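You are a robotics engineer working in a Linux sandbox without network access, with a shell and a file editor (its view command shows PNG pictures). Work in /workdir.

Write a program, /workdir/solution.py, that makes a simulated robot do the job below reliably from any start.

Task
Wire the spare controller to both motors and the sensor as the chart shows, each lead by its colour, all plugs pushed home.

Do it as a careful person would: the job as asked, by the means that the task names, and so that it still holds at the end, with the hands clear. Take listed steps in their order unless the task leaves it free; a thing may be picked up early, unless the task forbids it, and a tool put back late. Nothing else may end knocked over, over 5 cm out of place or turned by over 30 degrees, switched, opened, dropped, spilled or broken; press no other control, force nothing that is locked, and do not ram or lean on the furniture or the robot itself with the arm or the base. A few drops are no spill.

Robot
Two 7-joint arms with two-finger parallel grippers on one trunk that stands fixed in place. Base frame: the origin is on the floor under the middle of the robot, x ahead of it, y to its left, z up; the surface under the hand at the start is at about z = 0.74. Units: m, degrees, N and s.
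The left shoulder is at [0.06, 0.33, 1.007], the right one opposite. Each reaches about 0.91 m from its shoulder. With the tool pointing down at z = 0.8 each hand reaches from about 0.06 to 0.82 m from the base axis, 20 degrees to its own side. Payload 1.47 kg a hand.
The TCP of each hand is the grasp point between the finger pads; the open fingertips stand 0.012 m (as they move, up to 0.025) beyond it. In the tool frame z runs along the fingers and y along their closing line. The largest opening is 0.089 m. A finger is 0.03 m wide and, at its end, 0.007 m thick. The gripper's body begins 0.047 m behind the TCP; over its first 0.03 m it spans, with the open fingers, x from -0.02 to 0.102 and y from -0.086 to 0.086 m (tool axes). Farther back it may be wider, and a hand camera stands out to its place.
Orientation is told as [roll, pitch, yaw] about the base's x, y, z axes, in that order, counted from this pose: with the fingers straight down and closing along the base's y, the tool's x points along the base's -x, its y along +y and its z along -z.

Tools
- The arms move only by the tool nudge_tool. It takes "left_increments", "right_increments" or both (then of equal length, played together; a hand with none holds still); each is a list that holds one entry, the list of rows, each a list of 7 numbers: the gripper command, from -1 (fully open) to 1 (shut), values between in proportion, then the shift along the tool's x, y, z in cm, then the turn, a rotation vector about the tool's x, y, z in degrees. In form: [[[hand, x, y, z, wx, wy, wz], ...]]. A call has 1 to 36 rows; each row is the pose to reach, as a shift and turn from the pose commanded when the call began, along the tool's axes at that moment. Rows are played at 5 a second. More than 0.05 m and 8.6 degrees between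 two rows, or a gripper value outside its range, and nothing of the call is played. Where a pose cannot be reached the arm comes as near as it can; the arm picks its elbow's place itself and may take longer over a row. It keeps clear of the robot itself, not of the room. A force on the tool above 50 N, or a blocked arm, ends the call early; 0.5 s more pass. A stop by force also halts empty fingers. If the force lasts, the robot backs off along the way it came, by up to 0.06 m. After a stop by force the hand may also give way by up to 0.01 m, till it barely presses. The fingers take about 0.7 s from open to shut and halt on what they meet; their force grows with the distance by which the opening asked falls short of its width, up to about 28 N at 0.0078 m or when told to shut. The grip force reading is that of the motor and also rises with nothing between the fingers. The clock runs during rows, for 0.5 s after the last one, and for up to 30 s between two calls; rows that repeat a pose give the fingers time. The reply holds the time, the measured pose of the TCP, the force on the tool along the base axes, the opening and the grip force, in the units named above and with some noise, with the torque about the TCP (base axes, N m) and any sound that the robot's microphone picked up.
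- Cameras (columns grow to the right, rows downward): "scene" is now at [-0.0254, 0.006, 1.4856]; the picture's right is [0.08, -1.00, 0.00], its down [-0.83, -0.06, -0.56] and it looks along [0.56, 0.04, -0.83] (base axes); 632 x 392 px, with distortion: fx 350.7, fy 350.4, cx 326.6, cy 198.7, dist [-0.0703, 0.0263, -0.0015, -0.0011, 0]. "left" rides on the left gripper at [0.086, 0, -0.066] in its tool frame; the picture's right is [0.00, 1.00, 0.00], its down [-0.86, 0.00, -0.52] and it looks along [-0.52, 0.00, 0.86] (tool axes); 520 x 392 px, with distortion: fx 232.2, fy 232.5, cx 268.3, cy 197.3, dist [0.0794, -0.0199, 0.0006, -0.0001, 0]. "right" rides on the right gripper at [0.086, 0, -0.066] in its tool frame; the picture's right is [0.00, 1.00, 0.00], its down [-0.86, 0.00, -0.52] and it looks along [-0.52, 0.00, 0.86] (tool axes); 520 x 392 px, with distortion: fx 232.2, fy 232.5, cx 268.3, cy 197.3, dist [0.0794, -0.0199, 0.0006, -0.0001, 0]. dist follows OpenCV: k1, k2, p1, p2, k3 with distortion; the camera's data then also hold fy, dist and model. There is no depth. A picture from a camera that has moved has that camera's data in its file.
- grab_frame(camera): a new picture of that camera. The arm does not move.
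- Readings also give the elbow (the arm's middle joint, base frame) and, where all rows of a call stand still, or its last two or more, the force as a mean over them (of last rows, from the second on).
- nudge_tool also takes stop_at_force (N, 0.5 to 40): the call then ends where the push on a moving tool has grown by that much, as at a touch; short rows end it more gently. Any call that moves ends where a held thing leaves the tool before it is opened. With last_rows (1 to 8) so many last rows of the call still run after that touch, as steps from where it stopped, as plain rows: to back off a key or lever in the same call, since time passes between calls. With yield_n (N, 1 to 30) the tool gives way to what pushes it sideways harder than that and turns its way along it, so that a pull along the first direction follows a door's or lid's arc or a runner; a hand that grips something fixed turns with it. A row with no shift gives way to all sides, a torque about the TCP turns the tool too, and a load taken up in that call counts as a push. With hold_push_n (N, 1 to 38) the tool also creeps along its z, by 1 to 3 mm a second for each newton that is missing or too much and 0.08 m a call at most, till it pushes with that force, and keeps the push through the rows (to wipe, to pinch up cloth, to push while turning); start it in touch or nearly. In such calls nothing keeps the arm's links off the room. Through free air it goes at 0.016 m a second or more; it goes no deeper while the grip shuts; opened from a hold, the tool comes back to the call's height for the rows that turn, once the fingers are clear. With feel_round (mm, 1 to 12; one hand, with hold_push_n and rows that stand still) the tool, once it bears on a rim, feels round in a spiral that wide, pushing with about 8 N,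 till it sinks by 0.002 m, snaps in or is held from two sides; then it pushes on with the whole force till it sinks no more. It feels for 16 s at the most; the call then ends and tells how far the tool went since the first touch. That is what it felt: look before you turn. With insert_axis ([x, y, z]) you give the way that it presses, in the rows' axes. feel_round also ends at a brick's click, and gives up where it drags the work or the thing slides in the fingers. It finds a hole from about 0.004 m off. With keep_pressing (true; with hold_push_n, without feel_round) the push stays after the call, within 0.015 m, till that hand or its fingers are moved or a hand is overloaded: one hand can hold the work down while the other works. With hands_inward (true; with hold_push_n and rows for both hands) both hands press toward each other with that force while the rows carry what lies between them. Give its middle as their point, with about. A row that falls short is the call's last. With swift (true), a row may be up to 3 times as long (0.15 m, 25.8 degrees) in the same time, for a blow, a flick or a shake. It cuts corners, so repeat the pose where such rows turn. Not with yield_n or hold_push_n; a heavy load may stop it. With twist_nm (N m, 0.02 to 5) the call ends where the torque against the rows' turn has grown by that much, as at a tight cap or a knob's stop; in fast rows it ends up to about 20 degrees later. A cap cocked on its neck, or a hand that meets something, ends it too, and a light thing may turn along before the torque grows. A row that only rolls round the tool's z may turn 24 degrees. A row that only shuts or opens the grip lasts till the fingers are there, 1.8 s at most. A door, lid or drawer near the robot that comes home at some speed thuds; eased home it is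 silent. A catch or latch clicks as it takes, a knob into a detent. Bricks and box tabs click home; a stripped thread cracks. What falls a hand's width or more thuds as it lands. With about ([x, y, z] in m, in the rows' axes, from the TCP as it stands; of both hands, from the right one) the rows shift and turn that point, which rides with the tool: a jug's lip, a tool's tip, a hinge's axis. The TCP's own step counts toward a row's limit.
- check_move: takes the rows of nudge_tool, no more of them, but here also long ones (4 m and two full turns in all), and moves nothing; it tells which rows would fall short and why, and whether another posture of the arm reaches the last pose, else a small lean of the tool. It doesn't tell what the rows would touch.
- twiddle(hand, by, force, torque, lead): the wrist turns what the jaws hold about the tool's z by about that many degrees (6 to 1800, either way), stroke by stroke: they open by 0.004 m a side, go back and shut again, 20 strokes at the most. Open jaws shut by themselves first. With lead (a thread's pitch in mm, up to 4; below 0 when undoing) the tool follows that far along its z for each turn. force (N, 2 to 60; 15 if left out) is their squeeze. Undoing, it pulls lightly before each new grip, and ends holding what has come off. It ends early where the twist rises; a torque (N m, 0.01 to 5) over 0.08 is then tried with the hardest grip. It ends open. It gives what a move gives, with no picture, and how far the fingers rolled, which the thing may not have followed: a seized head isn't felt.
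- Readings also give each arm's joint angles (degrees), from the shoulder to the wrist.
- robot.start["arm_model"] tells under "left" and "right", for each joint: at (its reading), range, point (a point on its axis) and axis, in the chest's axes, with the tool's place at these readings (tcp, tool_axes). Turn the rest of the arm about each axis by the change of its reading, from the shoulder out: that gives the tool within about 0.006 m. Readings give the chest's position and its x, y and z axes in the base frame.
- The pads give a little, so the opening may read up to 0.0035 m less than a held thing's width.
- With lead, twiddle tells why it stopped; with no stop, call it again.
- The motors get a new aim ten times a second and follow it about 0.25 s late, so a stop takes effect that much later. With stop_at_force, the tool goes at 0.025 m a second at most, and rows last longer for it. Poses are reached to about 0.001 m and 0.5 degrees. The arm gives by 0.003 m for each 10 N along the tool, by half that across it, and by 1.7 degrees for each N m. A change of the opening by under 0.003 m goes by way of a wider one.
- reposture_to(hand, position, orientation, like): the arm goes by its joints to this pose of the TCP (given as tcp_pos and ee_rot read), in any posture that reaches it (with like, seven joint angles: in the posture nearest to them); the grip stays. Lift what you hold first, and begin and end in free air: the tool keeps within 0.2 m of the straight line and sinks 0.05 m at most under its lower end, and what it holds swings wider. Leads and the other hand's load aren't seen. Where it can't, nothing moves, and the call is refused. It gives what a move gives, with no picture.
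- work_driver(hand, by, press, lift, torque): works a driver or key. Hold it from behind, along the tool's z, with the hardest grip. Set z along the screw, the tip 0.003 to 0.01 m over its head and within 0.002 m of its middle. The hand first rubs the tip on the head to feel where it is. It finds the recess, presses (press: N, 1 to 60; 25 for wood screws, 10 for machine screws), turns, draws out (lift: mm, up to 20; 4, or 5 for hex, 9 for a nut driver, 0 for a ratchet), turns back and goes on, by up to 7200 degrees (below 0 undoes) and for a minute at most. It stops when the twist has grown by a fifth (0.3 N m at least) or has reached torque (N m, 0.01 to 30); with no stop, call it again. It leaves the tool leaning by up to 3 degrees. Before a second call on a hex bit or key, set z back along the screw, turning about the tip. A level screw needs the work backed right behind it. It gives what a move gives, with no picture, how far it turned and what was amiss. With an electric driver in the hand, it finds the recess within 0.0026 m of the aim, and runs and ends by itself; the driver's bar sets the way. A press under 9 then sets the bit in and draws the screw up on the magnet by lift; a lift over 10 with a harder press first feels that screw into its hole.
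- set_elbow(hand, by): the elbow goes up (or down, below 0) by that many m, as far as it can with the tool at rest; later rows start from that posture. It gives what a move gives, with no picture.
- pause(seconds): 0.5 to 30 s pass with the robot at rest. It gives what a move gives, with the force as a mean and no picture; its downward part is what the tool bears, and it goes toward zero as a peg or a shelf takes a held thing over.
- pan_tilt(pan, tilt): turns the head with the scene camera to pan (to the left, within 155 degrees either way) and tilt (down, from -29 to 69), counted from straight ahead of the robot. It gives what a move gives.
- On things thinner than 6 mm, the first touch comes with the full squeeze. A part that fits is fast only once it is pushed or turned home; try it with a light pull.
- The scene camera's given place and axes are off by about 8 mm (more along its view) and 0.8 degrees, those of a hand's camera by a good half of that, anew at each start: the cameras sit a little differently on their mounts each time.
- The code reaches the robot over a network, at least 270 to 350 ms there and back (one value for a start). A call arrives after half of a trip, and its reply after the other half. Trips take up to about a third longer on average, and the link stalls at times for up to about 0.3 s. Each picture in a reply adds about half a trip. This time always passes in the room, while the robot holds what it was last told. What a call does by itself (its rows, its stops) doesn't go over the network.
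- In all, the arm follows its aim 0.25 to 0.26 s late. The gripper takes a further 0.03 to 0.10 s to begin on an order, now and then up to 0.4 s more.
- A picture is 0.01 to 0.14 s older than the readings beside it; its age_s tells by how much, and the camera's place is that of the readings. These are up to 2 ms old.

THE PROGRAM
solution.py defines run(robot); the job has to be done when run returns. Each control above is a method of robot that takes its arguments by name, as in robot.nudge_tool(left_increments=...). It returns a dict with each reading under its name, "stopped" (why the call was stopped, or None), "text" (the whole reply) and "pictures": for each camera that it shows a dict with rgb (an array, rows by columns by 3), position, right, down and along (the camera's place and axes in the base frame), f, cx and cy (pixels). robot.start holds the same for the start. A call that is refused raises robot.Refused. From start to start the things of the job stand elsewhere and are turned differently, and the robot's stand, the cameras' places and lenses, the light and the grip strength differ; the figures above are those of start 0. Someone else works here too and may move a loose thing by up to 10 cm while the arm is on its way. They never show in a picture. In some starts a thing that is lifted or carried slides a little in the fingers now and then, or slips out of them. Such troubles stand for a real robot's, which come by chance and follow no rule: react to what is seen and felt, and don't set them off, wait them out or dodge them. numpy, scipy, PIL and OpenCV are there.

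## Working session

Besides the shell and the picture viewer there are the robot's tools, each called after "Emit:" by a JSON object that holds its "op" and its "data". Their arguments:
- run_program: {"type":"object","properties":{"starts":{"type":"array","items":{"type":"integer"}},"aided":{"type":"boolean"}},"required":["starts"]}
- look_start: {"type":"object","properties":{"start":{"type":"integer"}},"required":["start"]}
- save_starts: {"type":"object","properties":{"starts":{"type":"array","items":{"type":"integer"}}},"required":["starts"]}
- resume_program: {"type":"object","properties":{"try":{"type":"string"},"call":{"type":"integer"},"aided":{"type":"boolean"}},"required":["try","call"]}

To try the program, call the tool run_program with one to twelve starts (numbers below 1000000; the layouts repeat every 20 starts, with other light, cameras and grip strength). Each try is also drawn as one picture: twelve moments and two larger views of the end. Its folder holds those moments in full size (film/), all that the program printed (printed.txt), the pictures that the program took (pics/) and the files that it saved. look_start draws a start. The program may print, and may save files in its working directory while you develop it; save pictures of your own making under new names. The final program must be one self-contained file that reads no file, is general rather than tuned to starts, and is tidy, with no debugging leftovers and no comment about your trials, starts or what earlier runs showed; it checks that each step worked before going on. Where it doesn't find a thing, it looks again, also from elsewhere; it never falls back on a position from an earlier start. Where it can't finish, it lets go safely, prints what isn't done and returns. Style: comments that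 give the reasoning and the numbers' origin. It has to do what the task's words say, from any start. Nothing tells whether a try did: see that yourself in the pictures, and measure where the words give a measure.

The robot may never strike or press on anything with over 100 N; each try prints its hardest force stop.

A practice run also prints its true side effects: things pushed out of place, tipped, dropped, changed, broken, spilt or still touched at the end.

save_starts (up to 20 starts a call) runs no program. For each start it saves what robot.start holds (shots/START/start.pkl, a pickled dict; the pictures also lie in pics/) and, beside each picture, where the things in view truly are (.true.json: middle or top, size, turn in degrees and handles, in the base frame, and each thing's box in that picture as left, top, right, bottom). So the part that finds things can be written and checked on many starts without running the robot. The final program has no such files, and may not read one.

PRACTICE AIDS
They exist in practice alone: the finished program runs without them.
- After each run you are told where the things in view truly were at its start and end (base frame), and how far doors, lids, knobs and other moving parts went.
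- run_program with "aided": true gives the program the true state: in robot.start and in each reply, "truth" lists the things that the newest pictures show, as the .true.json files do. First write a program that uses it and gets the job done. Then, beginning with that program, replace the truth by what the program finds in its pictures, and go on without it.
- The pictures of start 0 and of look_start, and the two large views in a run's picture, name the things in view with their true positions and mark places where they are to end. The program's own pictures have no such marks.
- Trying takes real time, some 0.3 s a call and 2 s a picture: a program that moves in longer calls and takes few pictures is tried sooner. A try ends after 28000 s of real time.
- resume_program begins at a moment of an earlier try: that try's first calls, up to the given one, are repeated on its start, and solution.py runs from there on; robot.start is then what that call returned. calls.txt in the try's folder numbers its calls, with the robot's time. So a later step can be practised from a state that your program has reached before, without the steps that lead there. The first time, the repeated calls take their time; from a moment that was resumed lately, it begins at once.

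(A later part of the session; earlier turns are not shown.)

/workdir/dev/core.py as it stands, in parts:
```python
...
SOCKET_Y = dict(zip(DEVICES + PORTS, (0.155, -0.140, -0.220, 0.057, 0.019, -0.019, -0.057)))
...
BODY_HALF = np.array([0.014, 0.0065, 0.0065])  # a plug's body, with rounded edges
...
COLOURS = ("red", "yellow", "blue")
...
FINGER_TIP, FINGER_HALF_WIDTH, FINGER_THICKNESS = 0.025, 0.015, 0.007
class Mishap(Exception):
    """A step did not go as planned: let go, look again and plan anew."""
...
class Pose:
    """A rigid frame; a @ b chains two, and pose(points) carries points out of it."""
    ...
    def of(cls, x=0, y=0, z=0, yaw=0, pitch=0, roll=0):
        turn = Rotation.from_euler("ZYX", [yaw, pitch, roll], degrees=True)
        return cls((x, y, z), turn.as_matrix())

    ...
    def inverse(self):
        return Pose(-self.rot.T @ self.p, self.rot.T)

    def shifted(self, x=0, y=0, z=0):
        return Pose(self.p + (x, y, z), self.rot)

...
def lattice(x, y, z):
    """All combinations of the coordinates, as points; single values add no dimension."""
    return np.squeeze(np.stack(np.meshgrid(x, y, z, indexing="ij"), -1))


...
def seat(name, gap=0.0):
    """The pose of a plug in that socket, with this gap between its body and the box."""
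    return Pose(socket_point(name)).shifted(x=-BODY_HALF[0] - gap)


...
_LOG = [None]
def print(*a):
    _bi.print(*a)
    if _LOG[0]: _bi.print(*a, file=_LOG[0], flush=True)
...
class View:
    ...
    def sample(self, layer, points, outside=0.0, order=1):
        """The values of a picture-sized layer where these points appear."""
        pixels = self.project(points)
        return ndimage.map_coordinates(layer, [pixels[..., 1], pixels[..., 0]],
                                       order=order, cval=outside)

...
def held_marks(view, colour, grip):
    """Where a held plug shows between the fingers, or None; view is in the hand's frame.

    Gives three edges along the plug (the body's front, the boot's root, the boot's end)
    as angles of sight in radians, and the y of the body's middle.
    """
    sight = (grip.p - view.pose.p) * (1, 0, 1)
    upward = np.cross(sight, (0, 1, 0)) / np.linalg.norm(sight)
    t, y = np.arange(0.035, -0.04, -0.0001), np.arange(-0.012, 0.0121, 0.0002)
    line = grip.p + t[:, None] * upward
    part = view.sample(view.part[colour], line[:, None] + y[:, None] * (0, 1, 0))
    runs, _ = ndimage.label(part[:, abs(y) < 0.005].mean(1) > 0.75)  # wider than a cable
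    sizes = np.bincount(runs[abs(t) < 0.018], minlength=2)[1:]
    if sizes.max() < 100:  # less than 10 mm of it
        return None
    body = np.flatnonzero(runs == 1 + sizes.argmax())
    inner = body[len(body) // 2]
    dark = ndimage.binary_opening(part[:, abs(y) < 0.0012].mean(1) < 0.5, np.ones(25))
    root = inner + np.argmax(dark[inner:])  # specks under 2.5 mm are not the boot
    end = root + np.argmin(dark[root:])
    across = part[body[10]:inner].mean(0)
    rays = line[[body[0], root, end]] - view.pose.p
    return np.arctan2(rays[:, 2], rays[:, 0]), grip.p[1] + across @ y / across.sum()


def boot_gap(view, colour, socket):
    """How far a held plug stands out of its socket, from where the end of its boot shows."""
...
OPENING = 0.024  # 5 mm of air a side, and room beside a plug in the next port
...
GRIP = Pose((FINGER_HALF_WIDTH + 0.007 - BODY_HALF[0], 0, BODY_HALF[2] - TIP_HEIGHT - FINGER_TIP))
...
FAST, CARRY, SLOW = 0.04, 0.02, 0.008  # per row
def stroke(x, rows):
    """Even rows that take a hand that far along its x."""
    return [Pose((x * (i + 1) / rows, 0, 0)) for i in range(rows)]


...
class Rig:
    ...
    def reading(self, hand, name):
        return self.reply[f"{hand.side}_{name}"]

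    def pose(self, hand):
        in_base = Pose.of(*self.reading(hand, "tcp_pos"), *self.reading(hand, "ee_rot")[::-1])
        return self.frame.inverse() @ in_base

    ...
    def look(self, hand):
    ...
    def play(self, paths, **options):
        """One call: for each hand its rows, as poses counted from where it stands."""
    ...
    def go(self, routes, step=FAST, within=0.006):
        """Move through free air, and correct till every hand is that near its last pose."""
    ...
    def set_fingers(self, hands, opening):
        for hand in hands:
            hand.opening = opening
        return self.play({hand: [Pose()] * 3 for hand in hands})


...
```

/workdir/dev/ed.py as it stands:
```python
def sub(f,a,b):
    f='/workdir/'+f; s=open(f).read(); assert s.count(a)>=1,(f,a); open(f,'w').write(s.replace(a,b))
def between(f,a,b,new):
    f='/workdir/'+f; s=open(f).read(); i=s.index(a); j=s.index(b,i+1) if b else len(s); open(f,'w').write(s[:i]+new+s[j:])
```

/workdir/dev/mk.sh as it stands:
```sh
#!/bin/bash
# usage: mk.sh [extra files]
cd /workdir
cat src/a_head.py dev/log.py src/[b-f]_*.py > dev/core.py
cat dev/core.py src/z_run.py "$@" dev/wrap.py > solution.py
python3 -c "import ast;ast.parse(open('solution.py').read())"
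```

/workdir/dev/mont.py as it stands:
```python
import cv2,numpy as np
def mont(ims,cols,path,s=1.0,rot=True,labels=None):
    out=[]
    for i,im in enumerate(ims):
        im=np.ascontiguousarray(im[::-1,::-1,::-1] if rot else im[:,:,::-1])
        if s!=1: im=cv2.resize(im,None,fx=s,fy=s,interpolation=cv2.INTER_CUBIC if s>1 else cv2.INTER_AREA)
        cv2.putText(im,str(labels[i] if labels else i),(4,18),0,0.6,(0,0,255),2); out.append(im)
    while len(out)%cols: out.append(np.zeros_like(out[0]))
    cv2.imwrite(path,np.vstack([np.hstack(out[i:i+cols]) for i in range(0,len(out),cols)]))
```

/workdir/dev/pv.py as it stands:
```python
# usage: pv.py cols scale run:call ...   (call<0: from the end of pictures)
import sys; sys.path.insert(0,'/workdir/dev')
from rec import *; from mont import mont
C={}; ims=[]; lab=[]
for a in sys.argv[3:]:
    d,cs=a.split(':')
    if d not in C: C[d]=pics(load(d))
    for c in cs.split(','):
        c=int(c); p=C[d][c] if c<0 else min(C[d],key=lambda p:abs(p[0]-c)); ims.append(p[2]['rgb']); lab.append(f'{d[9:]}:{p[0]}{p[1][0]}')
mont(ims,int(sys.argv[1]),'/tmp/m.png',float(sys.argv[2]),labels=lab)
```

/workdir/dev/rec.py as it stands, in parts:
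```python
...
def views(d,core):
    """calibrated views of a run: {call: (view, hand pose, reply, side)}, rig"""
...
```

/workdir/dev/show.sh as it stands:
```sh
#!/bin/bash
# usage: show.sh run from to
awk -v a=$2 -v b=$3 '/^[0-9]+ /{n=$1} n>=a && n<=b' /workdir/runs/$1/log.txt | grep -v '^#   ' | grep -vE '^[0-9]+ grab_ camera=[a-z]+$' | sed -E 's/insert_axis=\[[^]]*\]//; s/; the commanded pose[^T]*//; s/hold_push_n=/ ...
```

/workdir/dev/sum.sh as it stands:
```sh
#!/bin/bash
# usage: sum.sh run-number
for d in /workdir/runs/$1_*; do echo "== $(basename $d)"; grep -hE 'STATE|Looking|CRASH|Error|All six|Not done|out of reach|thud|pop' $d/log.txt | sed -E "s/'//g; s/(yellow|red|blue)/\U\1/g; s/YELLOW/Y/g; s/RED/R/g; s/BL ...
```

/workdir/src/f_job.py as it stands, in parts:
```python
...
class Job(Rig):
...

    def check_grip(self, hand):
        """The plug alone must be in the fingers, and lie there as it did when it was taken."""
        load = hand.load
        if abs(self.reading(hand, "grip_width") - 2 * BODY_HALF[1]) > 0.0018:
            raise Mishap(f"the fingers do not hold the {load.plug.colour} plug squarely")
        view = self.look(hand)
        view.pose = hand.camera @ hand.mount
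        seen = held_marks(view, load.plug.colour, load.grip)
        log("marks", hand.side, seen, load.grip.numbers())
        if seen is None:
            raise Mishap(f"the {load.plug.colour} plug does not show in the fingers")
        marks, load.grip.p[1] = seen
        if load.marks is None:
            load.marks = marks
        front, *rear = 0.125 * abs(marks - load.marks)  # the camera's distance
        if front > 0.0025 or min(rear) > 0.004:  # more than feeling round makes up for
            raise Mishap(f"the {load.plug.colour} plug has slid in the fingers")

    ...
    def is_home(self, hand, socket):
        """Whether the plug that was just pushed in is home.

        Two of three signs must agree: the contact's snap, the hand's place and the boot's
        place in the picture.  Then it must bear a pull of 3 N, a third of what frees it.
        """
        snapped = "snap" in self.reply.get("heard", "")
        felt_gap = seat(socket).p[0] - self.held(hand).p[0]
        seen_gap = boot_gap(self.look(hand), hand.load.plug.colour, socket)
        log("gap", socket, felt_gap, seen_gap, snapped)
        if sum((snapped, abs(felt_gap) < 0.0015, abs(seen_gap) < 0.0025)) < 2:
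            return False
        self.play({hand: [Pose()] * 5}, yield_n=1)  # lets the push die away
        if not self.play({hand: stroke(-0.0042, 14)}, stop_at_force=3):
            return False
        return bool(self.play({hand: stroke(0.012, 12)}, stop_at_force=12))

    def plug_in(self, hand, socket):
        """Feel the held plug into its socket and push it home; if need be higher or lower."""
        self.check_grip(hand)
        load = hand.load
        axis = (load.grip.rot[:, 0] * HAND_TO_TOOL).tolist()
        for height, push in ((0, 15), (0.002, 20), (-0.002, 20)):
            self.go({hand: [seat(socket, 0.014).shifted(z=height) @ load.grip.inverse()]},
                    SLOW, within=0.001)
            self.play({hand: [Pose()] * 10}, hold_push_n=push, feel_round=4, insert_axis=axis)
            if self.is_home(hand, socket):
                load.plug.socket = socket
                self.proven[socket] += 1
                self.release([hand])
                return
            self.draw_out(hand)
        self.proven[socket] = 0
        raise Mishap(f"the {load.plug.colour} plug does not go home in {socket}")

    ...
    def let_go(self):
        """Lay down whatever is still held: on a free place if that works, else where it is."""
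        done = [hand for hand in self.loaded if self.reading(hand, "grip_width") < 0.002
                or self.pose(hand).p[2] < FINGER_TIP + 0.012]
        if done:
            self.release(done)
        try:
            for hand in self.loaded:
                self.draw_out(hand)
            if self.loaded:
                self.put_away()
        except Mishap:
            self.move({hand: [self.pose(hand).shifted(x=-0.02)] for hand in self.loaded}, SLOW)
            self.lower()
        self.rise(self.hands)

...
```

```bash
cd /workdir && grep -nE "marks|slid|INJECT" runs/018_start40/log.txt | tail -22 | cut -c1-160; awk '/^[0-9]+ /{n=$1} /has slid/{print n}' runs/018_start40/log.txt; cat dev/slide.py; python3 dev/slide.py 018 | tail -30
```

```text
227:# marks left (array([-0.6233, -0.7843, -0.8498]), np.float64(0.0018615913182887052)) [ 0.0065  0.     -0.0198  0.      0.      0.    ]
240:# marks right (array([-0.632 , -0.7867, -0.8573]), np.float64(0.0027563400737812137)) [ 0.0088  0.     -0.0199  0.      0.0007  0.    ]
243:INJECT drop right yellow row 2/21 [-0.09  -0.261  0.054] 2 call 133
283:# marks left (array([-0.6168, -0.7748, -0.8374]), np.float64(0.001713201520128668)) [ 0.008   0.     -0.0198  0.      0.1     0.    ]
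296:# marks right (array([-0.6427, -0.8008, -0.871 ]), np.float64(0.0015829046408927954)) [ 0.0075  0.     -0.0202  0.      0.0003  0.    ]
299:INJECT drop right yellow row 17/19 [-0.049 -0.021  0.047] 2 call 167
340:# marks right (array([-0.6332, -0.7866, -0.8573]), np.float64(0.0015555516012983042)) [ 0.0084  0.     -0.0201  0.      0.0785  0.    ]
352:# marks left (array([-0.6158, -0.7742, -0.8367]), np.float64(0.0015838833495651575)) [ 0.0082  0.     -0.0199  0.      0.1997  0.    ]
356:# marks right (array([-0.6356, -0.7858, -0.8519]), np.float64(0.0016322583001994796)) [ 0.0084  0.0016 -0.0201  0.      0.0785  0.    ]
367:# marks left (array([-0.6173, -0.771 , -0.8351]), np.float64(0.0018003815023986526)) [ 0.0082  0.0016 -0.0199  0.      0.1997  0.    ]
402:# marks right (array([-0.7034, -0.7925, -0.8652]), np.float64(0.002124078578103163)) [ 0.0077  0.     -0.02    0.      0.2     0.    ]
414:# marks left (array([-0.6309, -0.7951, -0.8572]), np.float64(0.001761166485129682)) [ 0.0074  0.     -0.0216  0.     -0.1001  0.    ]
418:# marks right (array([-0.6353, -0.7981, -0.8589]), np.float64(0.0023063338814531312)) [ 0.0077  0.0021 -0.02    0.      0.2     0.    ]
419:Looking again: the blue plug has slid in the fingers.
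450:# marks left (array([-0.6148, -0.7675, -0.8261]), np.float64(0.0016457915134295122)) [ 0.0081  0.     -0.0202  0.     -0.0995  0.    ]
462:# marks right (array([-0.6923, -0.7959, -0.8663]), np.float64(0.002292831453336778)) [ 0.0075  0.     -0.0198  0.      0.0003  0.    ]
466:# marks left (array([-0.614 , -0.7659, -0.8253]), np.float64(0.0017931656318502776)) [ 0.0081  0.0016 -0.0202  0.     -0.0995  0.    ]
478:# marks right (array([-0.6384, -0.7983, -0.8592]), np.float64(0.0023460510679077736)) [ 0.0075  0.0023 -0.0198  0.      0.0003  0.    ]
479:Looking again: the blue plug has slid in the fingers.
509:# marks right (array([-0.6356, -0.7984, -0.8671]), np.float64(0.0016240113953928804)) [ 0.0078  0.     -0.0198  0.     -0.1007  0.    ]
512:INJECT slide -0.0022 SENSOR
514:# marks right (array([-0.6341, -0.7988, -0.8619]), np.float64(0.0022015443662826493)) [ 0.0055  0.0016 -0.0175  0.     -0.1007  0.    ]
242
280
import pickle,glob,numpy as np,sys
sys.path.insert(0,'/workdir/dev')
from core import Pose
np.set_printoptions(precision=1,suppress=True)
n=0
for f in sorted(glob.glob('/workdir/runs/0*/rec.pkl')):
    if f[14:17] not in sys.argv[1:]: continue
    rec=pickle.load(open(f,'rb'))
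    for h in('left','right'):
        first=None; done=False
        for i,(nm,kw,o) in enumerate(rec):
            if 'left_elbow' not in o or 'truth' not in o: continue
            if not 0.011<o[h+'_grip_width']<0.0145: first=None; done=False; continue
            if kw.get('feel_round') and h+'_increments' in kw: done=True
            if done: continue
            H=Pose.of(*o[h+'_tcp_pos'],*o[h+'_ee_rot'][::-1])
            c=[(H.inverse()(t['centre'])*1000,t['tilt']-90+o[h+'_ee_rot'][1]) for t in o['truth'] if 'plug' in t['name']]
            c=[x for x in c if np.linalg.norm(x[0]-(9,0,-20))<12]
            if not c: continue
            if first is None: first=c[0]; n+=1
            d=c[0][0]-first[0]
            if np.hypot(d[0],d[2])>1.8 or abs(c[0][1]-first[1])>3: print(f[14:25],h,i,d,round(c[0][1]-first[1],1)); done=True
print(n,'holds')
018_start41 right 175 [ 0.4 -0.8 -1.1] 3.7
018_start41 right 217 [ 0.1 -0.2 -1.4] 4.0
105 holds
```

```bash
cd /workdir && awk '/^[0-9]+ /{n=$1} NR==402||NR==418||NR==462||NR==478{print n}' runs/018_start40/log.txt | paste -sd, > /tmp/c; cat /tmp/c; python3 dev/pv.py 2 1 018_start40:$(cat /tmp/c)
```

```text
231,242,267,280
```

View /tmp/m.png

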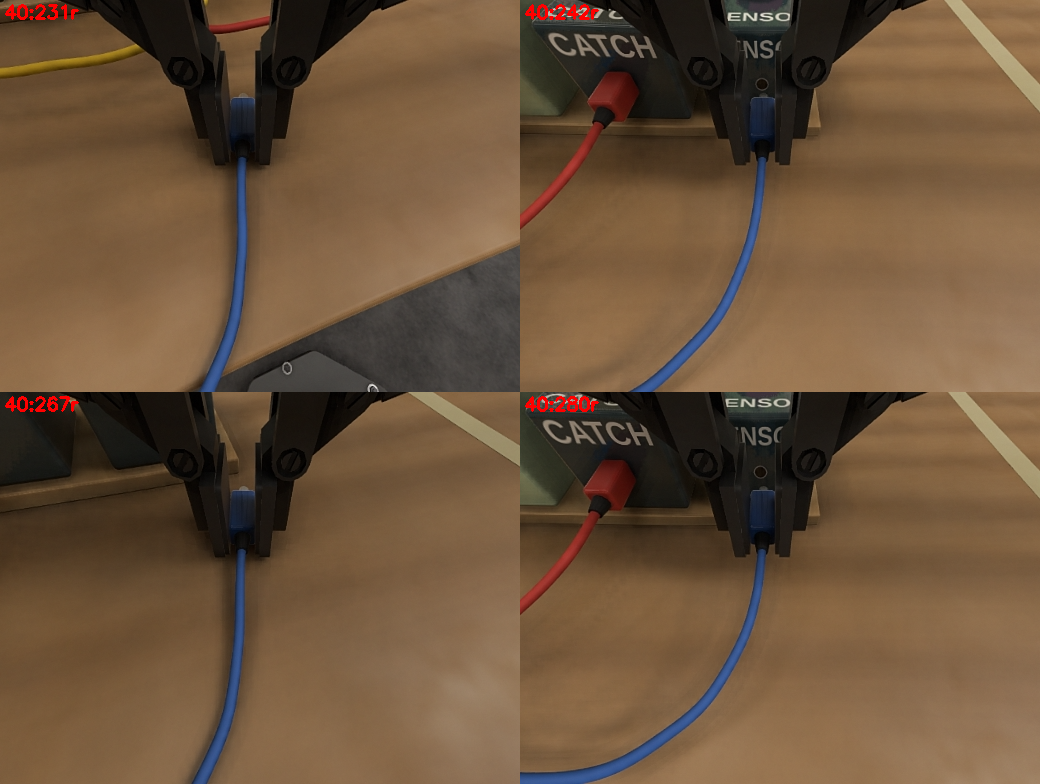

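```bash
cd /workdir && cat dev/rec.py dev/t8.py | head -70; cat > /tmp/z.py <<'E'
import sys; sys.path.insert(0,'/workdir/dev')
import core; from rec import *
V,rig,t=views('018_start40',core)
ims=[]
for c in (231,242,267,280):
    v=V[c]; a=v.rgb[80:175,205:280]; p=v.part['blue'][80:175,205:280]; ti=np.clip(v.tint['blue'][80:175,205:280],0,1)
    ims.append(np.vstack([np.clip(a*2,0,255)[...,::-1],np.dstack([p*255]*3)]))
    print(c,v.rgb[96:145:4,238:246].mean(1).round().astype(int).tolist())
cv2.imwrite('/tmp/m.png',cv2.resize(np.hstack(ims).astype(np.uint8),None,fx=3,fy=3,interpolation=cv2.INTER_NEAREST))
E
python3 /tmp/z.py
```

```text
import pickle,cv2,numpy as np
def load(d):
    rec=pickle.load(open(f'/workdir/runs/{d}/rec.pkl','rb'))
    for n,kw,o in rec:
        for c,p in o.get('pictures',{}).items():
            p['rgb']=cv2.imdecode(p['png'],1)
    return rec
def pics(rec,cams=('left','right')):
    out=[];last=rec[0][2]
    for i,(n,kw,o) in enumerate(rec):
        if 'time_s' in o: last=o
        if n=='grab_frame' and kw['camera'] in cams: out.append((i,kw['camera'],o['pictures'][kw['camera']],last))
    return out

import re
class Fake:
    def __init__(s): s.start=None
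    def grab_frame(s,camera): return {'pictures':{camera:s.p}}
def views(d,core):
    """calibrated views of a run: {call: (view, hand pose, reply, side)}, rig"""
    rec=load(d); import os; f=f'/workdir/runs/{d}/log.txt'; t=open(f if os.path.exists(f) else f.replace('log.','printed.')).read()
    l=[x for x in t.split('\n') if x.startswith('# adjust')][-1]
    a=[np.array(x.split(),float) for x in re.findall(r'\[([^\]]*)\]',l)]
    f=Fake(); rig=core.Job(f); rig.frame=core.Pose.of(*a[0]); rig.left.mount=core.Pose.of(*a[1]); rig.right.mount=core.Pose.of(*a[2])
    out={}
    for i,c,p,o in pics(rec):
        f.p=p; rig.reply=o; h=getattr(rig,c); v=rig.look(h); v.hand=rig.pose(h); v.reply=o; v.side=c; v.truth=rec[i][2].get('truth'); v.h=h
        out[i]=v
    return out,rig,t
def tplugs(v,rig,core):
    return [(t['name'].split()[0],rig.frame.inverse()@core.Pose.of(*t['centre'],t['yaw']+90,90-t['tilt'])@core.Pose((-0.001,0,0))) for t in v.truth if 'plug' in t['name']]
import sys; sys.path.insert(0,'/workdir/dev')
import core; from rec import *
from core import *
from mont import mont
core._LOG[0]=open('/dev/null','w')
ims=[];lab=[]
for d in sys.argv[2:]:
    V,rig,t=views(d,core)
    L=t.split('\n'); 
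    for k,l in enumerate(L):
        if l.startswith('# gap '+sys.argv[1]):
            sock=sys.argv[1]
            nxt=[x for x in L[k+1:k+6] if 'grab_' in x]
            if not nxt: continue
            c=int(nxt[0].split()[0]); v=V[c]
            col={'WINCH':'yellow','port 3':'yellow','CATCH':'red','port 1':'red','SENSOR':'blue','port 4':'blue'}[sock]
            u,w=v.project(seat(sock).p).astype(int)
            s=np.s_[w-70:w+70,u-40:u+40]
            ims.append(np.hstack([v.rgb[s].astype(np.uint8),np.repeat((v.part[col][s]*255).astype(np.uint8)[...,None],3,2)])); lab.append(f'{d[9:]}:{c}')
mont(ims,3,'/tmp/m.png',2.4,labels=lab)
231 [[142, 109, 76], [141, 108, 75], [142, 108, 76], [139, 107, 74], [138, 105, 73], [138, 104, 72], [137, 104, 72], [136, 104, 72], [134, 101, 71], [133, 101, 70], [131, 100, 69], [130, 98, 68], [129, 97, 67]]
242 [[141, 107, 73], [141, 106, 72], [138, 104, 70], [136, 102, 69], [134, 101, 68], [133, 100, 68], [132, 100, 68], [131, 99, 68], [132, 100, 69], [133, 100, 70], [133, 100, 69], [135, 102, 70], [136, 103, 70]]
267 [[132, 100, 69], [131, 100, 69], [132, 100, 69], [131, 100, 68], [130, 100, 68], [128, 98, 66], [128, 96, 66], [128, 97, 66], [128, 97, 66], [126, 95, 64], [124, 93, 64], [123, 93, 64], [122, 92, 63]]
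280 [[138, 104, 71], [137, 104, 71], [135, 102, 69], [132, 99, 68], [131, 98, 67], [129, 97, 66], [129, 97, 66], [128, 96, 66], [129, 97, 67], [128, 97, 67], [129, 97, 67], [129, 97, 66], [130, 97, 66]]
```

View /tmp/m.png

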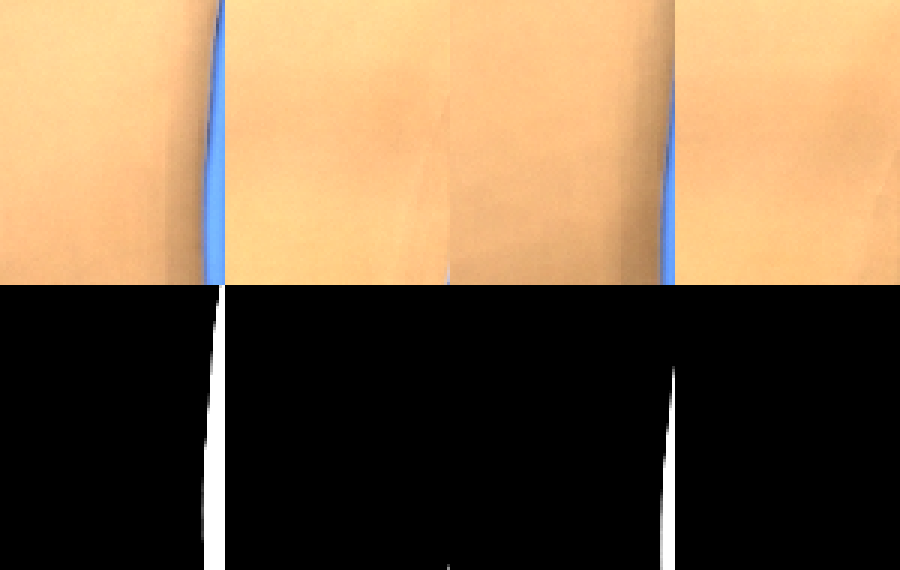

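```bash
cd /workdir && cat > /tmp/z.py <<'E'
import sys; sys.path.insert(0,'/workdir/dev')
import core; from rec import *
V,rig,t=views('018_start40',core)
ims=[]
for c in (231,242,267,280):
    v=V[c]; s=np.s_[80:175,205:280]; a=v.rgb[::-1,::-1][s]; p=v.part['blue'][::-1,::-1][s]
    ims.append(np.vstack([np.clip(a*2,0,255)[...,::-1],np.dstack([p*255]*3)]))
cv2.imwrite('/tmp/m.png',cv2.resize(np.hstack(ims).astype(np.uint8),None,fx=3,fy=3,interpolation=cv2.INTER_NEAREST))
E
python3 /tmp/z.py
```

```text
(no output)
```

View /tmp/m.png

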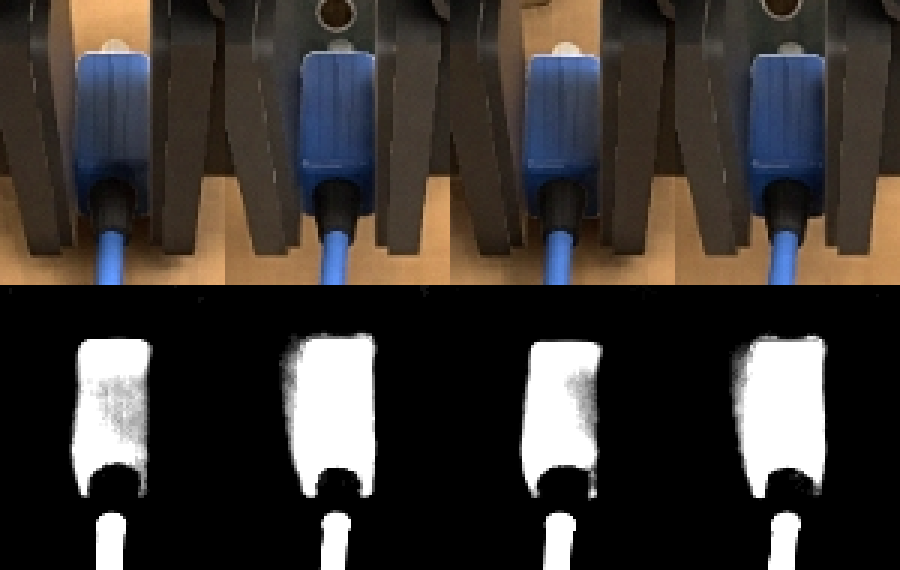

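```bash
cd /workdir && cat > dev/t9.py <<'E'
# held_marks over all recorded grips
import sys,glob,os; sys.path.insert(0,'/workdir/dev')
import core; from rec import *
from core import Pose,COLOURS
import builtins; P=builtins.print
from multiprocessing import Pool
core._LOG[0]=open('/dev/null','w')
def one(d):
    try: V,rig,t=views(d,core)
    except Exception as e: return []
    out=[]; first={}; c=None
    for l in t.split('\n'):
        if ' grab_' in l and l[0].isdigit(): c=int(l.split()[0])
        if l.startswith('# marks'):
            v=V[c]; g=np.array(re.findall(r'\[([^\]]*)\]',l)[-1].split(),float)
            keep=v.pose; v.pose=v.h.camera@v.h.mount; grip=Pose.of(*g)
            col=max(COLOURS,key=lambda k:v.sample(v.part[k],grip(core.lattice(np.linspace(-.01,.01,9),(-.003,0,.003),.006))).mean())
            m=core.held_marks(v,col,grip); v.pose=keep
            if m is None: out.append(('none',d,c,col)); continue
            if g[1]==0: first[v.side]=m
            elif v.side in first: out.append(('pair',d,c,col,125*(m[0]-first[v.side][0]),1000*(m[1]-first[v.side][1])))
        if l.startswith('# gap') and d>='012':
            sock=' '.join(l.split()[2:-3]); col={'WINCH':'yellow','port 3':'yellow','CATCH':'red','port 1':'red','SENSOR':'blue','port 4':'blue'}.get(sock)
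            if col: out.append(('gap',d,c,col,1000*core.boot_gap(V[c],col,sock),1000*float(l.split()[-3]),l.split()[-1]))
    return out
ds=[os.path.basename(d) for d in sorted(glob.glob('/workdir/runs/0*')) if os.path.basename(d)>=sys.argv[1] and os.path.exists(d+'/rec.pkl')]
with Pool(3) as p: R=sum(p.map(one,ds,1),[])
np.set_printoptions(precision=1,suppress=True)
P('none',[r[1:] for r in R if r[0]=='none'])
pr=[r for r in R if r[0]=='pair']; P(len(pr),'pairs; pct',np.percentile([np.r_[abs(r[4]),abs(r[5])] for r in pr],[50,90,99],0))
for r in pr:
    if abs(r[4][0])>1.8 or abs(r[4][1:]).min()>2.5 or abs(r[5])>1.2: P(r[1:])
g=[r for r in R if r[0]=='gap']; P(len(g),'gaps',np.percentile([r[4:6] for r in g],[0,5,50,95,100],0).T,[r[1:] for r in g if r[6]!='True' or abs(r[4])>2])
E
nproc; free -g | head -2; time python3 dev/t9.py 010
python3 - <<'E'
import sys; sys.path.insert(0,'dev')
from ed import *
sub('src/c_leads.py','''    runs, _ = ndimage.label(part[:, abs(y) < 0.005].mean(1) > 0.75)  # wider than a cable
''','''    coloured = part > 0.3  # a sheen on its top takes up to half of the colour
    runs, _ = ndimage.label(coloured[:, abs(y) < 0.005].mean(1) > 0.75)  # wider than a cable
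''')
sub('src/c_leads.py','ndimage.binary_opening(part[:, abs(y) < 0.0012].mean(1) < 0.5,','ndimage.binary_opening(coloured[:, abs(y) < 0.0012].mean(1) < 0.5,')
E
bash dev/mk.sh; python3 dev/t9.py 010
```

```text
2
               total        used        free      shared  buff/cache   available
Mem:               3           0           3           0           0           3
none []
181 pairs; pct [[0.1 0.2 0.1 0.4]
 [0.4 0.6 0.6 1. ]
 [1.9 1.6 1.7 1.3]]
('011_start37', 126, 'yellow', array([ 0. , -0.1, -0.1]), np.float64(1.300660894458568))
('011_start42', 83, 'red', array([-0.2, -0.1, -0.3]), np.float64(-1.372006335331226))
('011_start55', 73, 'blue', array([-0.1, -0.2, -0.2]), np.float64(1.2283061811742861))
('012_start43', 84, 'blue', array([ 0. ,  0.3, -0.1]), np.float64(1.2166932604581542))
('012_start43', 125, 'red', array([-0.5, -0.7,  0.1]), np.float64(1.2039037021612058))
('017_start61', 129, 'red', array([-0.4,  0.1, -0.1]), np.float64(1.2866907224964932))
('018_start40', 242, 'blue', array([ 8.4, -0.7,  0.7]), np.float64(0.19428601071995716))
('018_start40', 280, 'blue', array([ 6.7, -0.4,  0.8]), np.float64(0.051937041436583065))
('018_start51', 157, 'red', array([-0.1, -0.6, -0.6]), np.float64(-1.3098200282962627))
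137 gaps [[-2.7 -1.3  0.1  1.4  3.1]
 [-3.6 -1.1 -0.1  1.7  2.8]] [('015_start40', 315, 'blue', np.float64(-2.0121755247370086), 0.2745, 'True'), ('015_start49', 301, 'blue', np.float64(3.136474862817762), 0.46549999999999997, 'True'), ('017_start71', 186, 'red', np.float64(-2.2367542058556107), 0.1796, 'True'), ('018_start41', 179, 'red', np.float64(2.1885334542873225), 2.8240000000000003, 'True'), ('018_start44', 263, 'blue', np.float64(-2.746312984052604), 0.1867, 'True'), ('018_start51', 108, 'yellow', np.float64(2.923246932138718), 0.8064, 'True'), ('018_start51', 239, 'blue', np.float64(0.9331411304916437), 2.027, 'False')]
none []
181 pairs; pct [[0.1 0.2 0.1 0.4]
 [0.4 0.7 0.5 1. ]
 [0.6 2.1 1.7 1.3]]
('011_start37', 126, 'yellow', array([0., 0., 0.]), np.float64(1.3180082200765837))
('011_start42', 83, 'red', array([-0.1,  0. , -0.3]), np.float64(-1.4045888246014147))
('011_start55', 73, 'blue', array([ 0. , -0.1, -0.1]), np.float64(1.2442735796026783))
('012_start43', 84, 'blue', array([0.1, 0.2, 0. ]), np.float64(1.2532108658360763))
('012_start43', 125, 'red', array([-0.1, -1. ,  0.2]), np.float64(1.2583451904050964))
('017_start61', 129, 'red', array([-0.4,  0.1, -0.3]), np.float64(1.3008676389679508))
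('018_start43', 97, 'blue', array([ 0. ,  0.2, -0.5]), np.float64(1.2377702274814453))
('018_start51', 157, 'red', array([-0.1, -0.5, -0.5]), np.float64(-1.2911142135909839))
137 gaps [[-3.1 -1.4 -0.   1.2  2.9]
 [-3.6 -1.1 -0.1  1.7  2.8]] [('015_start40', 315, 'blue', np.float64(-2.3546497819722374), 0.2745, 'True'), ('015_start49', 301, 'blue', np.float64(2.918649199261339), 0.46549999999999997, 'True'), ('017_start71', 186, 'red', np.float64(-2.4577455036177214), 0.1796, 'True'), ('018_start44', 263, 'blue', np.float64(-3.0824688838013286), 0.1867, 'True'), ('018_start51', 108, 'yellow', np.float64(2.811754510780806), 0.8064, 'True'), ('018_start51', 169, 'red', np.float64(-2.1601463672458188), 0.5758, 'True'), ('018_start51', 239, 'blue', np.float64(0.6128435622217293), 2.027, 'False'), ('018_start51', 243, 'blue', np.float64(-2.0915163728072312), -0.6633, 'True')]
real	0m31.614s
user	0m46.554s
sys	0m14.892s
```

```bash
cd /workdir && bash dev/show.sh 018_start51 236 247 330; bash dev/show.sh 018_start51 106 112 330; bash dev/show.sh 018_start44 261 267 330; python3 dev/pv.py 3 0.8 018_start51:239,243,108,169 018_start44:263 017_start71:186
```

```text
# marks left (([-0.6734, -0.8179, -0.8722]), (0.0011)) [ 0.0075 0.0006 -0.0196 0. -0.0006 0. ]
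237 t=480.8 L[0.477 -0.0281 0.7971][-0.2 -0.1 -0.1]F[0.1 -0.4 0.4]w0.0126 T:b[0.484 -0.028 0.779]/0/83
238 hp15 fr4 t=498.6 L[0.4901 -0.0265 0.7971][-0.2 3.7 -0.4]F[-7.4 -0.84 0.98]w0.0133 the left : [0.005, 0.0006, -0.0008] T:b[0.495 -0.027 0.78]/-1/85
# gap port 4 0.0020 0.0010 False
240 t=501.2 L[0.4823 -0.0207 0.7985][0.2 3.2 0.5]F[-0.2 0.0 -0.6]w0.0133 T:b[0.487 -0.021 0.781]/0/85
241 t=502.7 L[0.4768 -0.0283 0.7997][-0.3 0.4 0.0]F[-0.4 -0.7 0.3]w0.0133 T:b[0.483 -0.028 0.783]/0/87
242 hp20 fr4 t=506.2 L[0.4926 -0.0275 0.7968][1.0 3.1 0.5]F[-7.02 2.38 0.19]w0.0129 the left : [0.0088, 0.001, -0.0007]|heard: snap|stopped in row 10 (left hand): SANKT:b[0.498 -0.027 0.78]/0/85
# gap port 4 -0.0006 -0.0018 True
244 yield_n=1 t=508.6 L[0.4926 -0.0275 0.7968][1.1 3.1 0.5]F[-0.52 0.46 -0.53]w0.0129 
245 sf3 t=510.8 L[0.4926 -0.0274 0.7968][1.0 3.1 0.5]F[1.2 1.1 0.0]w0.0129 stopped in row 7 (left hand): FORCE
246 sf12 t=513.2 L[0.4927 -0.0275 0.797][1.4 3.4 0.4]F[-0.1 0.6 -0.4]w0.0129 stopped in row 7 (left hand): FORCE
247 t=514.8 L[0.4928 -0.0274 0.797][0.9 3.4 0.8]F[-0.42 0.26 0.2]w0.0241 T:b[0.498 -0.027 0.779]/0/87
106 t=225.7 R[0.4752 0.0119 0.7989][-0.1 0.1 -0.3]F[-0.7 0.7 -0.1]w0.0127 T:y[0.484 0.012 0.778]/0/90
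107 hp15 fr4 t=231.1 R[0.4891 0.0121 0.7989][-2.1 0.6 -0.1]F[-6.76 -0.85 1.48]w0.0127 the right : [0.0049, 0.0004, 0.0001]|heard: snap|stopped in row 10 (right hand): SANKT:y[0.497 0.011 0.778]/0/90
# gap port 3 0.0008 0.0029 True
109 yield_n=1 t=233.5 R[0.4891 0.0121 0.7989][-2.1 0.5 -0.2]F[0.0 0.04 0.04]w0.0127 
110 sf3 t=235.9 R[0.4891 0.012 0.7989][-2.1 0.5 -0.2]F[0.5 -0.2 0.4]w0.0127 stopped in row 8 (right hand): FORCE
111 sf12 t=238.6 R[0.4906 0.0122 0.7992][-2.2 1.0 -0.2]F[-1.3 0.0 0.1]w0.0127 stopped in row 8 (right hand): FORCET:y[0.498 0.011 0.778]/0/90
112 t=240.2 R[0.4907 0.0123 0.7989][-2.2 0.5 -0.2]F[-0.24 -0.16 0.38]w0.0238 
261 t=595.0 L[0.4777 0.0233 0.7976][0.1 -0.5 0.1]F[-0.1 -0.7 -0.5]w0.0128 T:b[0.484 0.023 0.779]/0/86
262 hp15 fr4 t=604.7 L[0.4922 0.0222 0.7998][3.0 3.1 0.2]F[-8.2 0.52 0.59]w0.0128 the left : [0.0067, -0.0011, 0.0013]|heard: snap|stopped in row 10 (left hand): SANKT:b[0.497 0.023 0.781]/0/82
# gap port 4 0.0001 -0.0028 True
264 yield_n=1 t=607.1 L[0.4922 0.0222 0.7997][3.0 3.1 0.3]F[-0.16 -0.05 -0.16]w0.0128 
265 sf3 t=609.5 L[0.4921 0.0222 0.7997][3.0 3.1 0.3]F[-0.1 0.1 1.0]w0.0128 stopped in row 7 (left hand): FORCE
266 sf12 t=611.9 L[0.4924 0.0221 0.7999][3.2 3.6 0.3]F[-0.7 0.1 0.7]w0.0128 stopped in row 7 (left hand): FORCE
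267 t=613.6 L[0.4923 0.0221 0.8][3.2 3.1 0.3]F[0.02 -0.21 -0.14]w0.0241 T:b[0.497 0.023 0.779]/0/87
```

View /tmp/m.png

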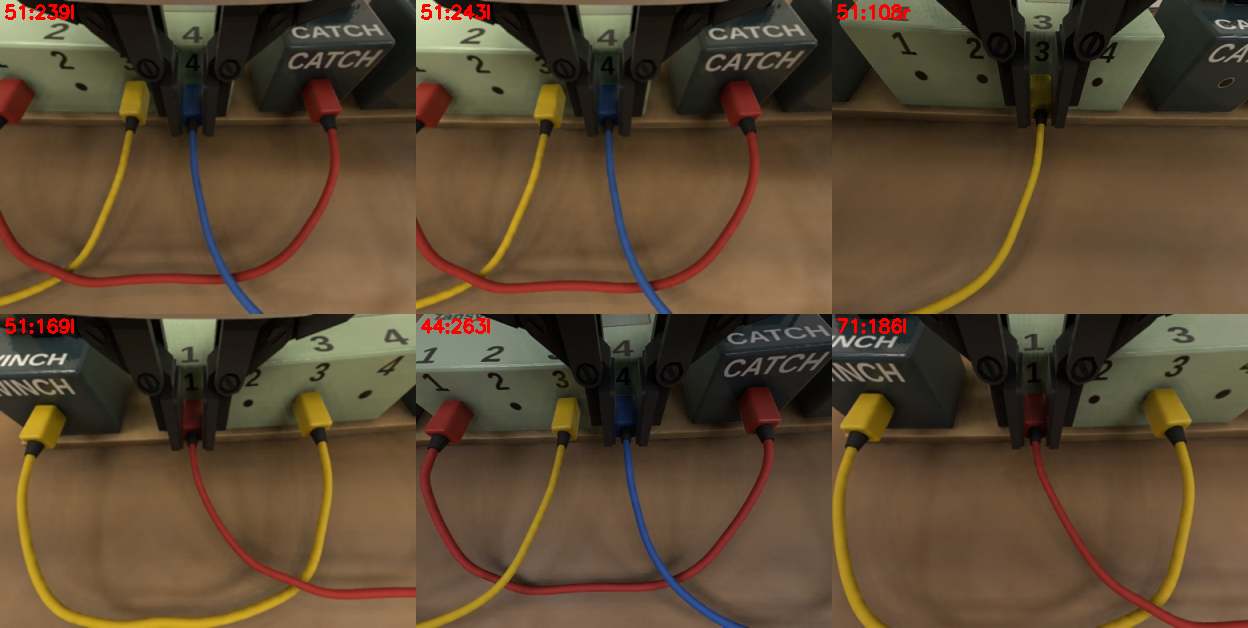

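```bash
cd /workdir && python3 - <<'E'
import sys; sys.path.insert(0,'dev')
from ed import *
sub('src/f_job.py','''        if not self.play({hand: stroke(-0.0042, 14)}, stop_at_force=3):
            return False
        return bool(self.play({hand: stroke(0.012, 12)}, stop_at_force=12))
''','''        return bool(self.play({hand: stroke(-0.0042, 14)}, stop_at_force=3))

    def press_flush(self, hand, socket):
        """Take a seated plug anew with a level hand and push; whether it came to a stop.

        Feeling round leaves it leaning by some degrees, with only one edge on the box.
        """
        off_centre = self.pose(hand)(GRIP.p)[1] - SOCKET_Y[socket]
        self.set_fingers([hand], OPENING)
        self.go({hand: [seat(socket).shifted(y=off_centre) @ GRIP.inverse()]}, SLOW, within=0.001)
        self.set_fingers([hand], 0)
        self.check_width(hand)
        return bool(self.play({hand: stroke(0.012, 12)}, stop_at_force=12))
''')
sub('src/f_job.py','if self.is_home(hand, socket):','if self.is_home(hand, socket) and self.press_flush(hand, socket):')
sub('src/f_job.py','''    def check_grip(self, hand):
        """The plug alone must be in the fingers, and lie there as it did when it was taken."""
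        load = hand.load
        if abs(self.reading(hand, "grip_width") - 2 * BODY_HALF[1]) > 0.0018:
            raise Mishap(f"the fingers do not hold the {load.plug.colour} plug squarely")
        view = self.look(hand)
''','''    def check_width(self, hand):
        """The plug must be in the fingers, without a cable beside it."""
        if abs(self.reading(hand, "grip_width") - 2 * BODY_HALF[1]) > 0.0018:
            raise Mishap(f"the fingers do not hold the {hand.load.plug.colour} plug squarely")

    def check_grip(self, hand):
        """The plug must lie in the fingers as it did when it was taken."""
        self.check_width(hand)
        load, view = hand.load, self.look(hand)
''')
sub('src/f_job.py','''        done = [hand for hand in self.loaded if self.reading(hand, "grip_width") < 0.002
                or self.pose(hand).p[2] < FINGER_TIP + 0.012]
''','''        done = [hand for hand in self.loaded  # the plug is gone, or still on the table
                if hand.opening or self.reading(hand, "grip_width") < 0.002
                or self.pose(hand).p[2] < FINGER_TIP + 0.012]
''')
E
bash dev/mk.sh
```

```text
(no output)
```

Emit:
{"op": "run_program", "data": {"starts": [71,69], "aided": true}}

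```text
start 71: the program ran to its end; ended at 482 s after 230 calls; force stops 0; side effects: none; picture: runs/019_start71/film.png
truly, at the start (base frame, m): yellow lead middle [0.322, -0.119, 0.743]; yellow plug middle [0.427, -0.11, 0.746], turned -120.0 degrees; yellow plug middle [0.367, -0.214, 0.746], turned -120.0 degrees; red lead middle [0.369, 0.122, 0.744]; red plug middle [0.395, 0.224, 0.746], turned -51.0 degrees; red plug middle [0.478, 0.125, 0.746], turned -54.0 degrees; blue lead middle [0.362, 0.109, 0.743]; blue plug middle [0.456, 0.156, 0.746], turned -98.0 degrees; blue plug middle [0.439, 0.038, 0.746], turned -97.0 degrees; blue thumb nut middle [0.517, 0.435, 0.747], turned -90.0 degrees
truly, at the end (base frame, m): yellow lead middle [0.42, 0.098, 0.764]; yellow plug middle [0.498, 0.185, 0.778], turned -89.0 degrees; yellow plug middle [0.498, 0.011, 0.778], turned -90.0 degrees; red lead middle [0.424, -0.011, 0.768]; red plug middle [0.498, 0.087, 0.779], turned -90.0 degrees; red plug middle [0.498, -0.11, 0.779], turned -90.0 degrees; blue lead middle [0.417, -0.108, 0.769]; blue plug middle [0.498, -0.027, 0.778], turned -90.0 degrees; blue plug middle [0.498, -0.19, 0.778], turned -90.0 degrees; ballast block middle [0.512, 0.5, 0.755], turned -93.0 degrees; blue thumb nut middle [0.517, 0.435, 0.747], turned -90.0 degrees; ballast block middle [0.512, 0.565, 0.755], turned -86.0 degrees; counterweight disc middle [0.602, 0.431, 0.744], turned -90.0 degrees; counterweight disc middle [0.602, 0.503, 0.744], turned -90.0 degrees; counterweight disc middle [0.602, 0.575, 0.744], turned -90.0 degrees; contest ball middle [0.697, 0.475, 0.77], turned 90.0 degrees
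All six plugs are home.
real time 506

start 69: the program ran to its end; ended at 514 s after 266 calls; force stops 0; side effects: none; picture: runs/019_start69/film.png
truly, at the start (base frame, m): yellow lead middle [0.256, -0.223, 0.743]; yellow plug middle [0.361, -0.213, 0.746], turned -120.0 degrees; yellow plug middle [0.302, -0.318, 0.746], turned -120.0 degrees; red lead middle [0.22, -0.099, 0.743]; red plug middle [0.266, -0.005, 0.746], turned -61.0 degrees; red plug middle [0.324, -0.109, 0.747], turned -61.0 degrees; blue lead middle [0.322, -0.085, 0.743]; blue plug middle [0.407, -0.023, 0.746], turned -89.0 degrees; blue plug middle [0.41, -0.143, 0.746], turned -89.0 degrees; wiring chart middle [0.691, -0.2, 0.873], turned -98.0 degrees
truly, at the end (base frame, m): yellow lead middle [0.368, -0.002, 0.769]; yellow plug middle [0.448, 0.085, 0.778], turned -90.0 degrees; yellow plug middle [0.448, -0.089, 0.779], turned -90.0 degrees; red lead middle [0.373, -0.111, 0.767]; red plug middle [0.448, -0.013, 0.778], turned -89.0 degrees; red plug middle [0.448, -0.21, 0.778], turned -90.0 degrees; blue lead middle [0.367, -0.209, 0.768]; blue plug middle [0.448, -0.127, 0.779], turned -90.0 degrees; blue plug middle [0.448, -0.29, 0.778], turned -90.0 degrees; ballast block middle [0.462, 0.465, 0.755], turned -86.0 degrees; ballast block middle [0.462, 0.4, 0.755], turned -93.0 degrees; counterweight disc middle [0.552, 0.475, 0.744], turned -90.0 degrees; blue thumb nut middle [0.467, 0.335, 0.747], turned -90.0 degrees; counterweight disc middle [0.552, 0.403, 0.744], turned -90.0 degrees; counterweight disc middle [0.552, 0.331, 0.744], turned -90.0 degrees; contest ball middle [0.647, 0.375, 0.77], turned 90.0 degrees
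All six plugs are home.
real time 591
```

```bash
cd /workdir && bash dev/sum.sh 019; bash dev/show.sh 019_start71 1 300 220 | grep -A7 "^# gap" | grep -vE "yield|sf3" | sed 's/stopped in row/row/' | head -50
```

```text
== 019_start69
# STATE {R: [B, R], Y: [B, R], B: [R, Y]}
# STATE {R: [B], Y: [B], B: [Y]}
# STATE {R: [], Y: [B], B: [Y, B]}
# STATE {Y: [B], B: [Y, B]}
# STATE {Y: [], B: [Y]}
# STATE {B: []}
# STATE {}
All six plugs are home.
== 019_start71
# STATE {R: [Y, B, R], Y: [R, B], B: [R, Y]}
# STATE {R: [Y, B], Y: [B], B: [Y]}
# STATE {R: [Y], Y: [], B: [Y]}
# STATE {R: [], B: []}
# STATE {B: []}
# STATE {}
All six plugs are home.
# gap WINCH 5.974e-05 -0.0001 True
105 t=228.0 L[0.4907 0.1836 0.7976][1.7 1.7 -0.1]F[-0.08 0.06 0.0]w0.0238 
106 t=229.3 L[0.4902 0.187 0.7979][0.0 0.0 -0.1]F[0.1 0.4 0.4]w0.0238 
107 t=230.6 L[0.4901 0.1849 0.7981][0.0 0.1 -0.1]F[0.3 0.9 0.1]w0.0238 
108 t=232.2 L[0.4909 0.1851 0.7979][0.0 0.0 0.0]F[1.07 0.12 -0.02]w0.0131 
109 sf12 t=234.6 L[0.491 0.1852 0.7979][0.0 0.1 -0.1]F[-0.1 0.6 0.2]w0.0131 row 8 (left hand): FORCE
--
# gap port 3 0.0008 0.0003 True
120 t=257.7 R[0.4896 0.0108 0.7984][0.1 1.2 0.7]F[-0.03 0.0 0.16]w0.024 
121 t=258.9 R[0.4903 0.0108 0.7973][0.1 0.2 0.2]F[0.6 0.1 0.1]w0.024 
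122 t=260.6 R[0.4903 0.0109 0.7972][0.1 0.1 0.2]F[-0.01 0.01 0.07]w0.0133 
123 sf12 t=262.8 R[0.4904 0.0111 0.7974][-0.1 0.5 0.2]F[-0.6 -0.1 0.0]w0.0133 row 6 (right hand): FORCET:y[0.498 0.011 0.779]/0/88
124 t=264.5 R[0.4903 0.0111 0.7974][-0.1 0.0 0.2]F[-0.28 -0.02 0.02]w0.024 
--
# gap CATCH 0.0002 -0.0004 True
156 t=329.3 R[0.4901 -0.11 0.7994][0.4 2.8 0.3]F[0.04 0.2 0.23]w0.0238 
157 t=330.6 R[0.4902 -0.1103 0.7979][0.1 0.3 -0.1]F[0.3 -0.3 0.3]w0.0238 
158 t=332.2 R[0.4901 -0.1101 0.7979][0.1 0.3 -0.1]F[0.07 0.19 -0.01]w0.0133 
159 sf12 t=334.6 R[0.4902 -0.1099 0.798][-0.1 0.6 0.0]F[-0.6 0.4 -0.6]w0.0133 row 7 (right hand): FORCE
160 t=336.2 R[0.4901 -0.1099 0.798][-0.1 0.2 0.0]F[-0.26 -0.03 -0.07]w0.0241 
--
# gap port 1 0.0002 -0.0026 True
168 t=350.9 L[0.4912 0.0868 0.7999][1.3 3.2 -0.1]F[0.1 0.1 -0.15]w0.024 T:r[0.497 0.087 0.779]/0/86
169 t=352.2 L[0.4905 0.0877 0.7978][-0.2 0.2 -0.1]F[-1.0 -0.4 0.7]w0.024 
170 t=353.8 L[0.4905 0.0876 0.7978][-0.3 0.2 -0.1]F[-0.13 -0.04 0.04]w0.013 
171 sf12 t=356.2 L[0.4909 0.0874 0.7979][0.0 0.6 -0.2]F[0.1 -0.2 -0.4]w0.013 row 7 (left hand): FORCET:y[0.498 0.185 0.778]/1/90 r[0.498 0.087 0.779]/0/86
172 t=357.8 L[0.4908 0.0874 0.7979][0.0 0.1 0.3]F[0.08 0.07 -0.11]w0.0242 T:r[0.498 0.087 0.779]/0/87
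--
# gap port 4 -0.0009 -0.0002 True
206 t=428.7 L[0.4925 -0.0259 0.7988][-1.6 1.3 -0.8]F[0.06 0.15 0.31]w0.024 T:b[0.498 -0.027 0.778]/-1/89
207 t=430.0 L[0.4903 -0.0275 0.7981][-0.1 0.3 -0.2]F[-1.2 -0.7 0.3]w0.024 
208 t=431.6 L[0.49 -0.0268 0.7977][-0.1 0.3 -0.2]F[0.03 0.45 -0.12]w0.0132 T:b[0.498 -0.027 0.778]/0/89
209 sf12 t=434.4 L[0.49 -0.0268 0.7977][0.2 0.3 -0.3]F[-0.2 -0.8 0.1]w0.0132 row 9 (left hand): FORCE
210 t=436.0 L[0.49 -0.0268 0.7978][0.2 0.3 0.2]F[-0.16 -0.1 -0.28]w0.0241 
--
# gap SENSOR -0.0007 3.999e-05 True
218 t=453.3 R[0.4921 -0.1907 0.7981][1.7 1.5 0.4]F[-0.34 0.24 0.05]w0.0242 T:b[0.498 -0.19 0.778]/0/89
219 t=454.6 R[0.4898 -0.19 0.7982][0.0 -0.2 -0.1]F[-0.5 0.3 -0.9]w0.0242 
220 t=456.3 R[0.4898 -0.1897 0.7984][0.0 -0.2 0.0]F[-0.18 0.53 -0.09]w0.0132 
221 sf12 t=458.2 R[0.4899 -0.1896 0.7984][-0.2 -0.1 -0.1]F[-3.5 0.3 2.7]w0.0132 row 5 (right hand): FORCE
222 t=459.8 R[0.4903 -0.1898 0.7971][-0.2 -0.1 -0.1]F[-0.12 0.16 0.62]w0.0241 
```

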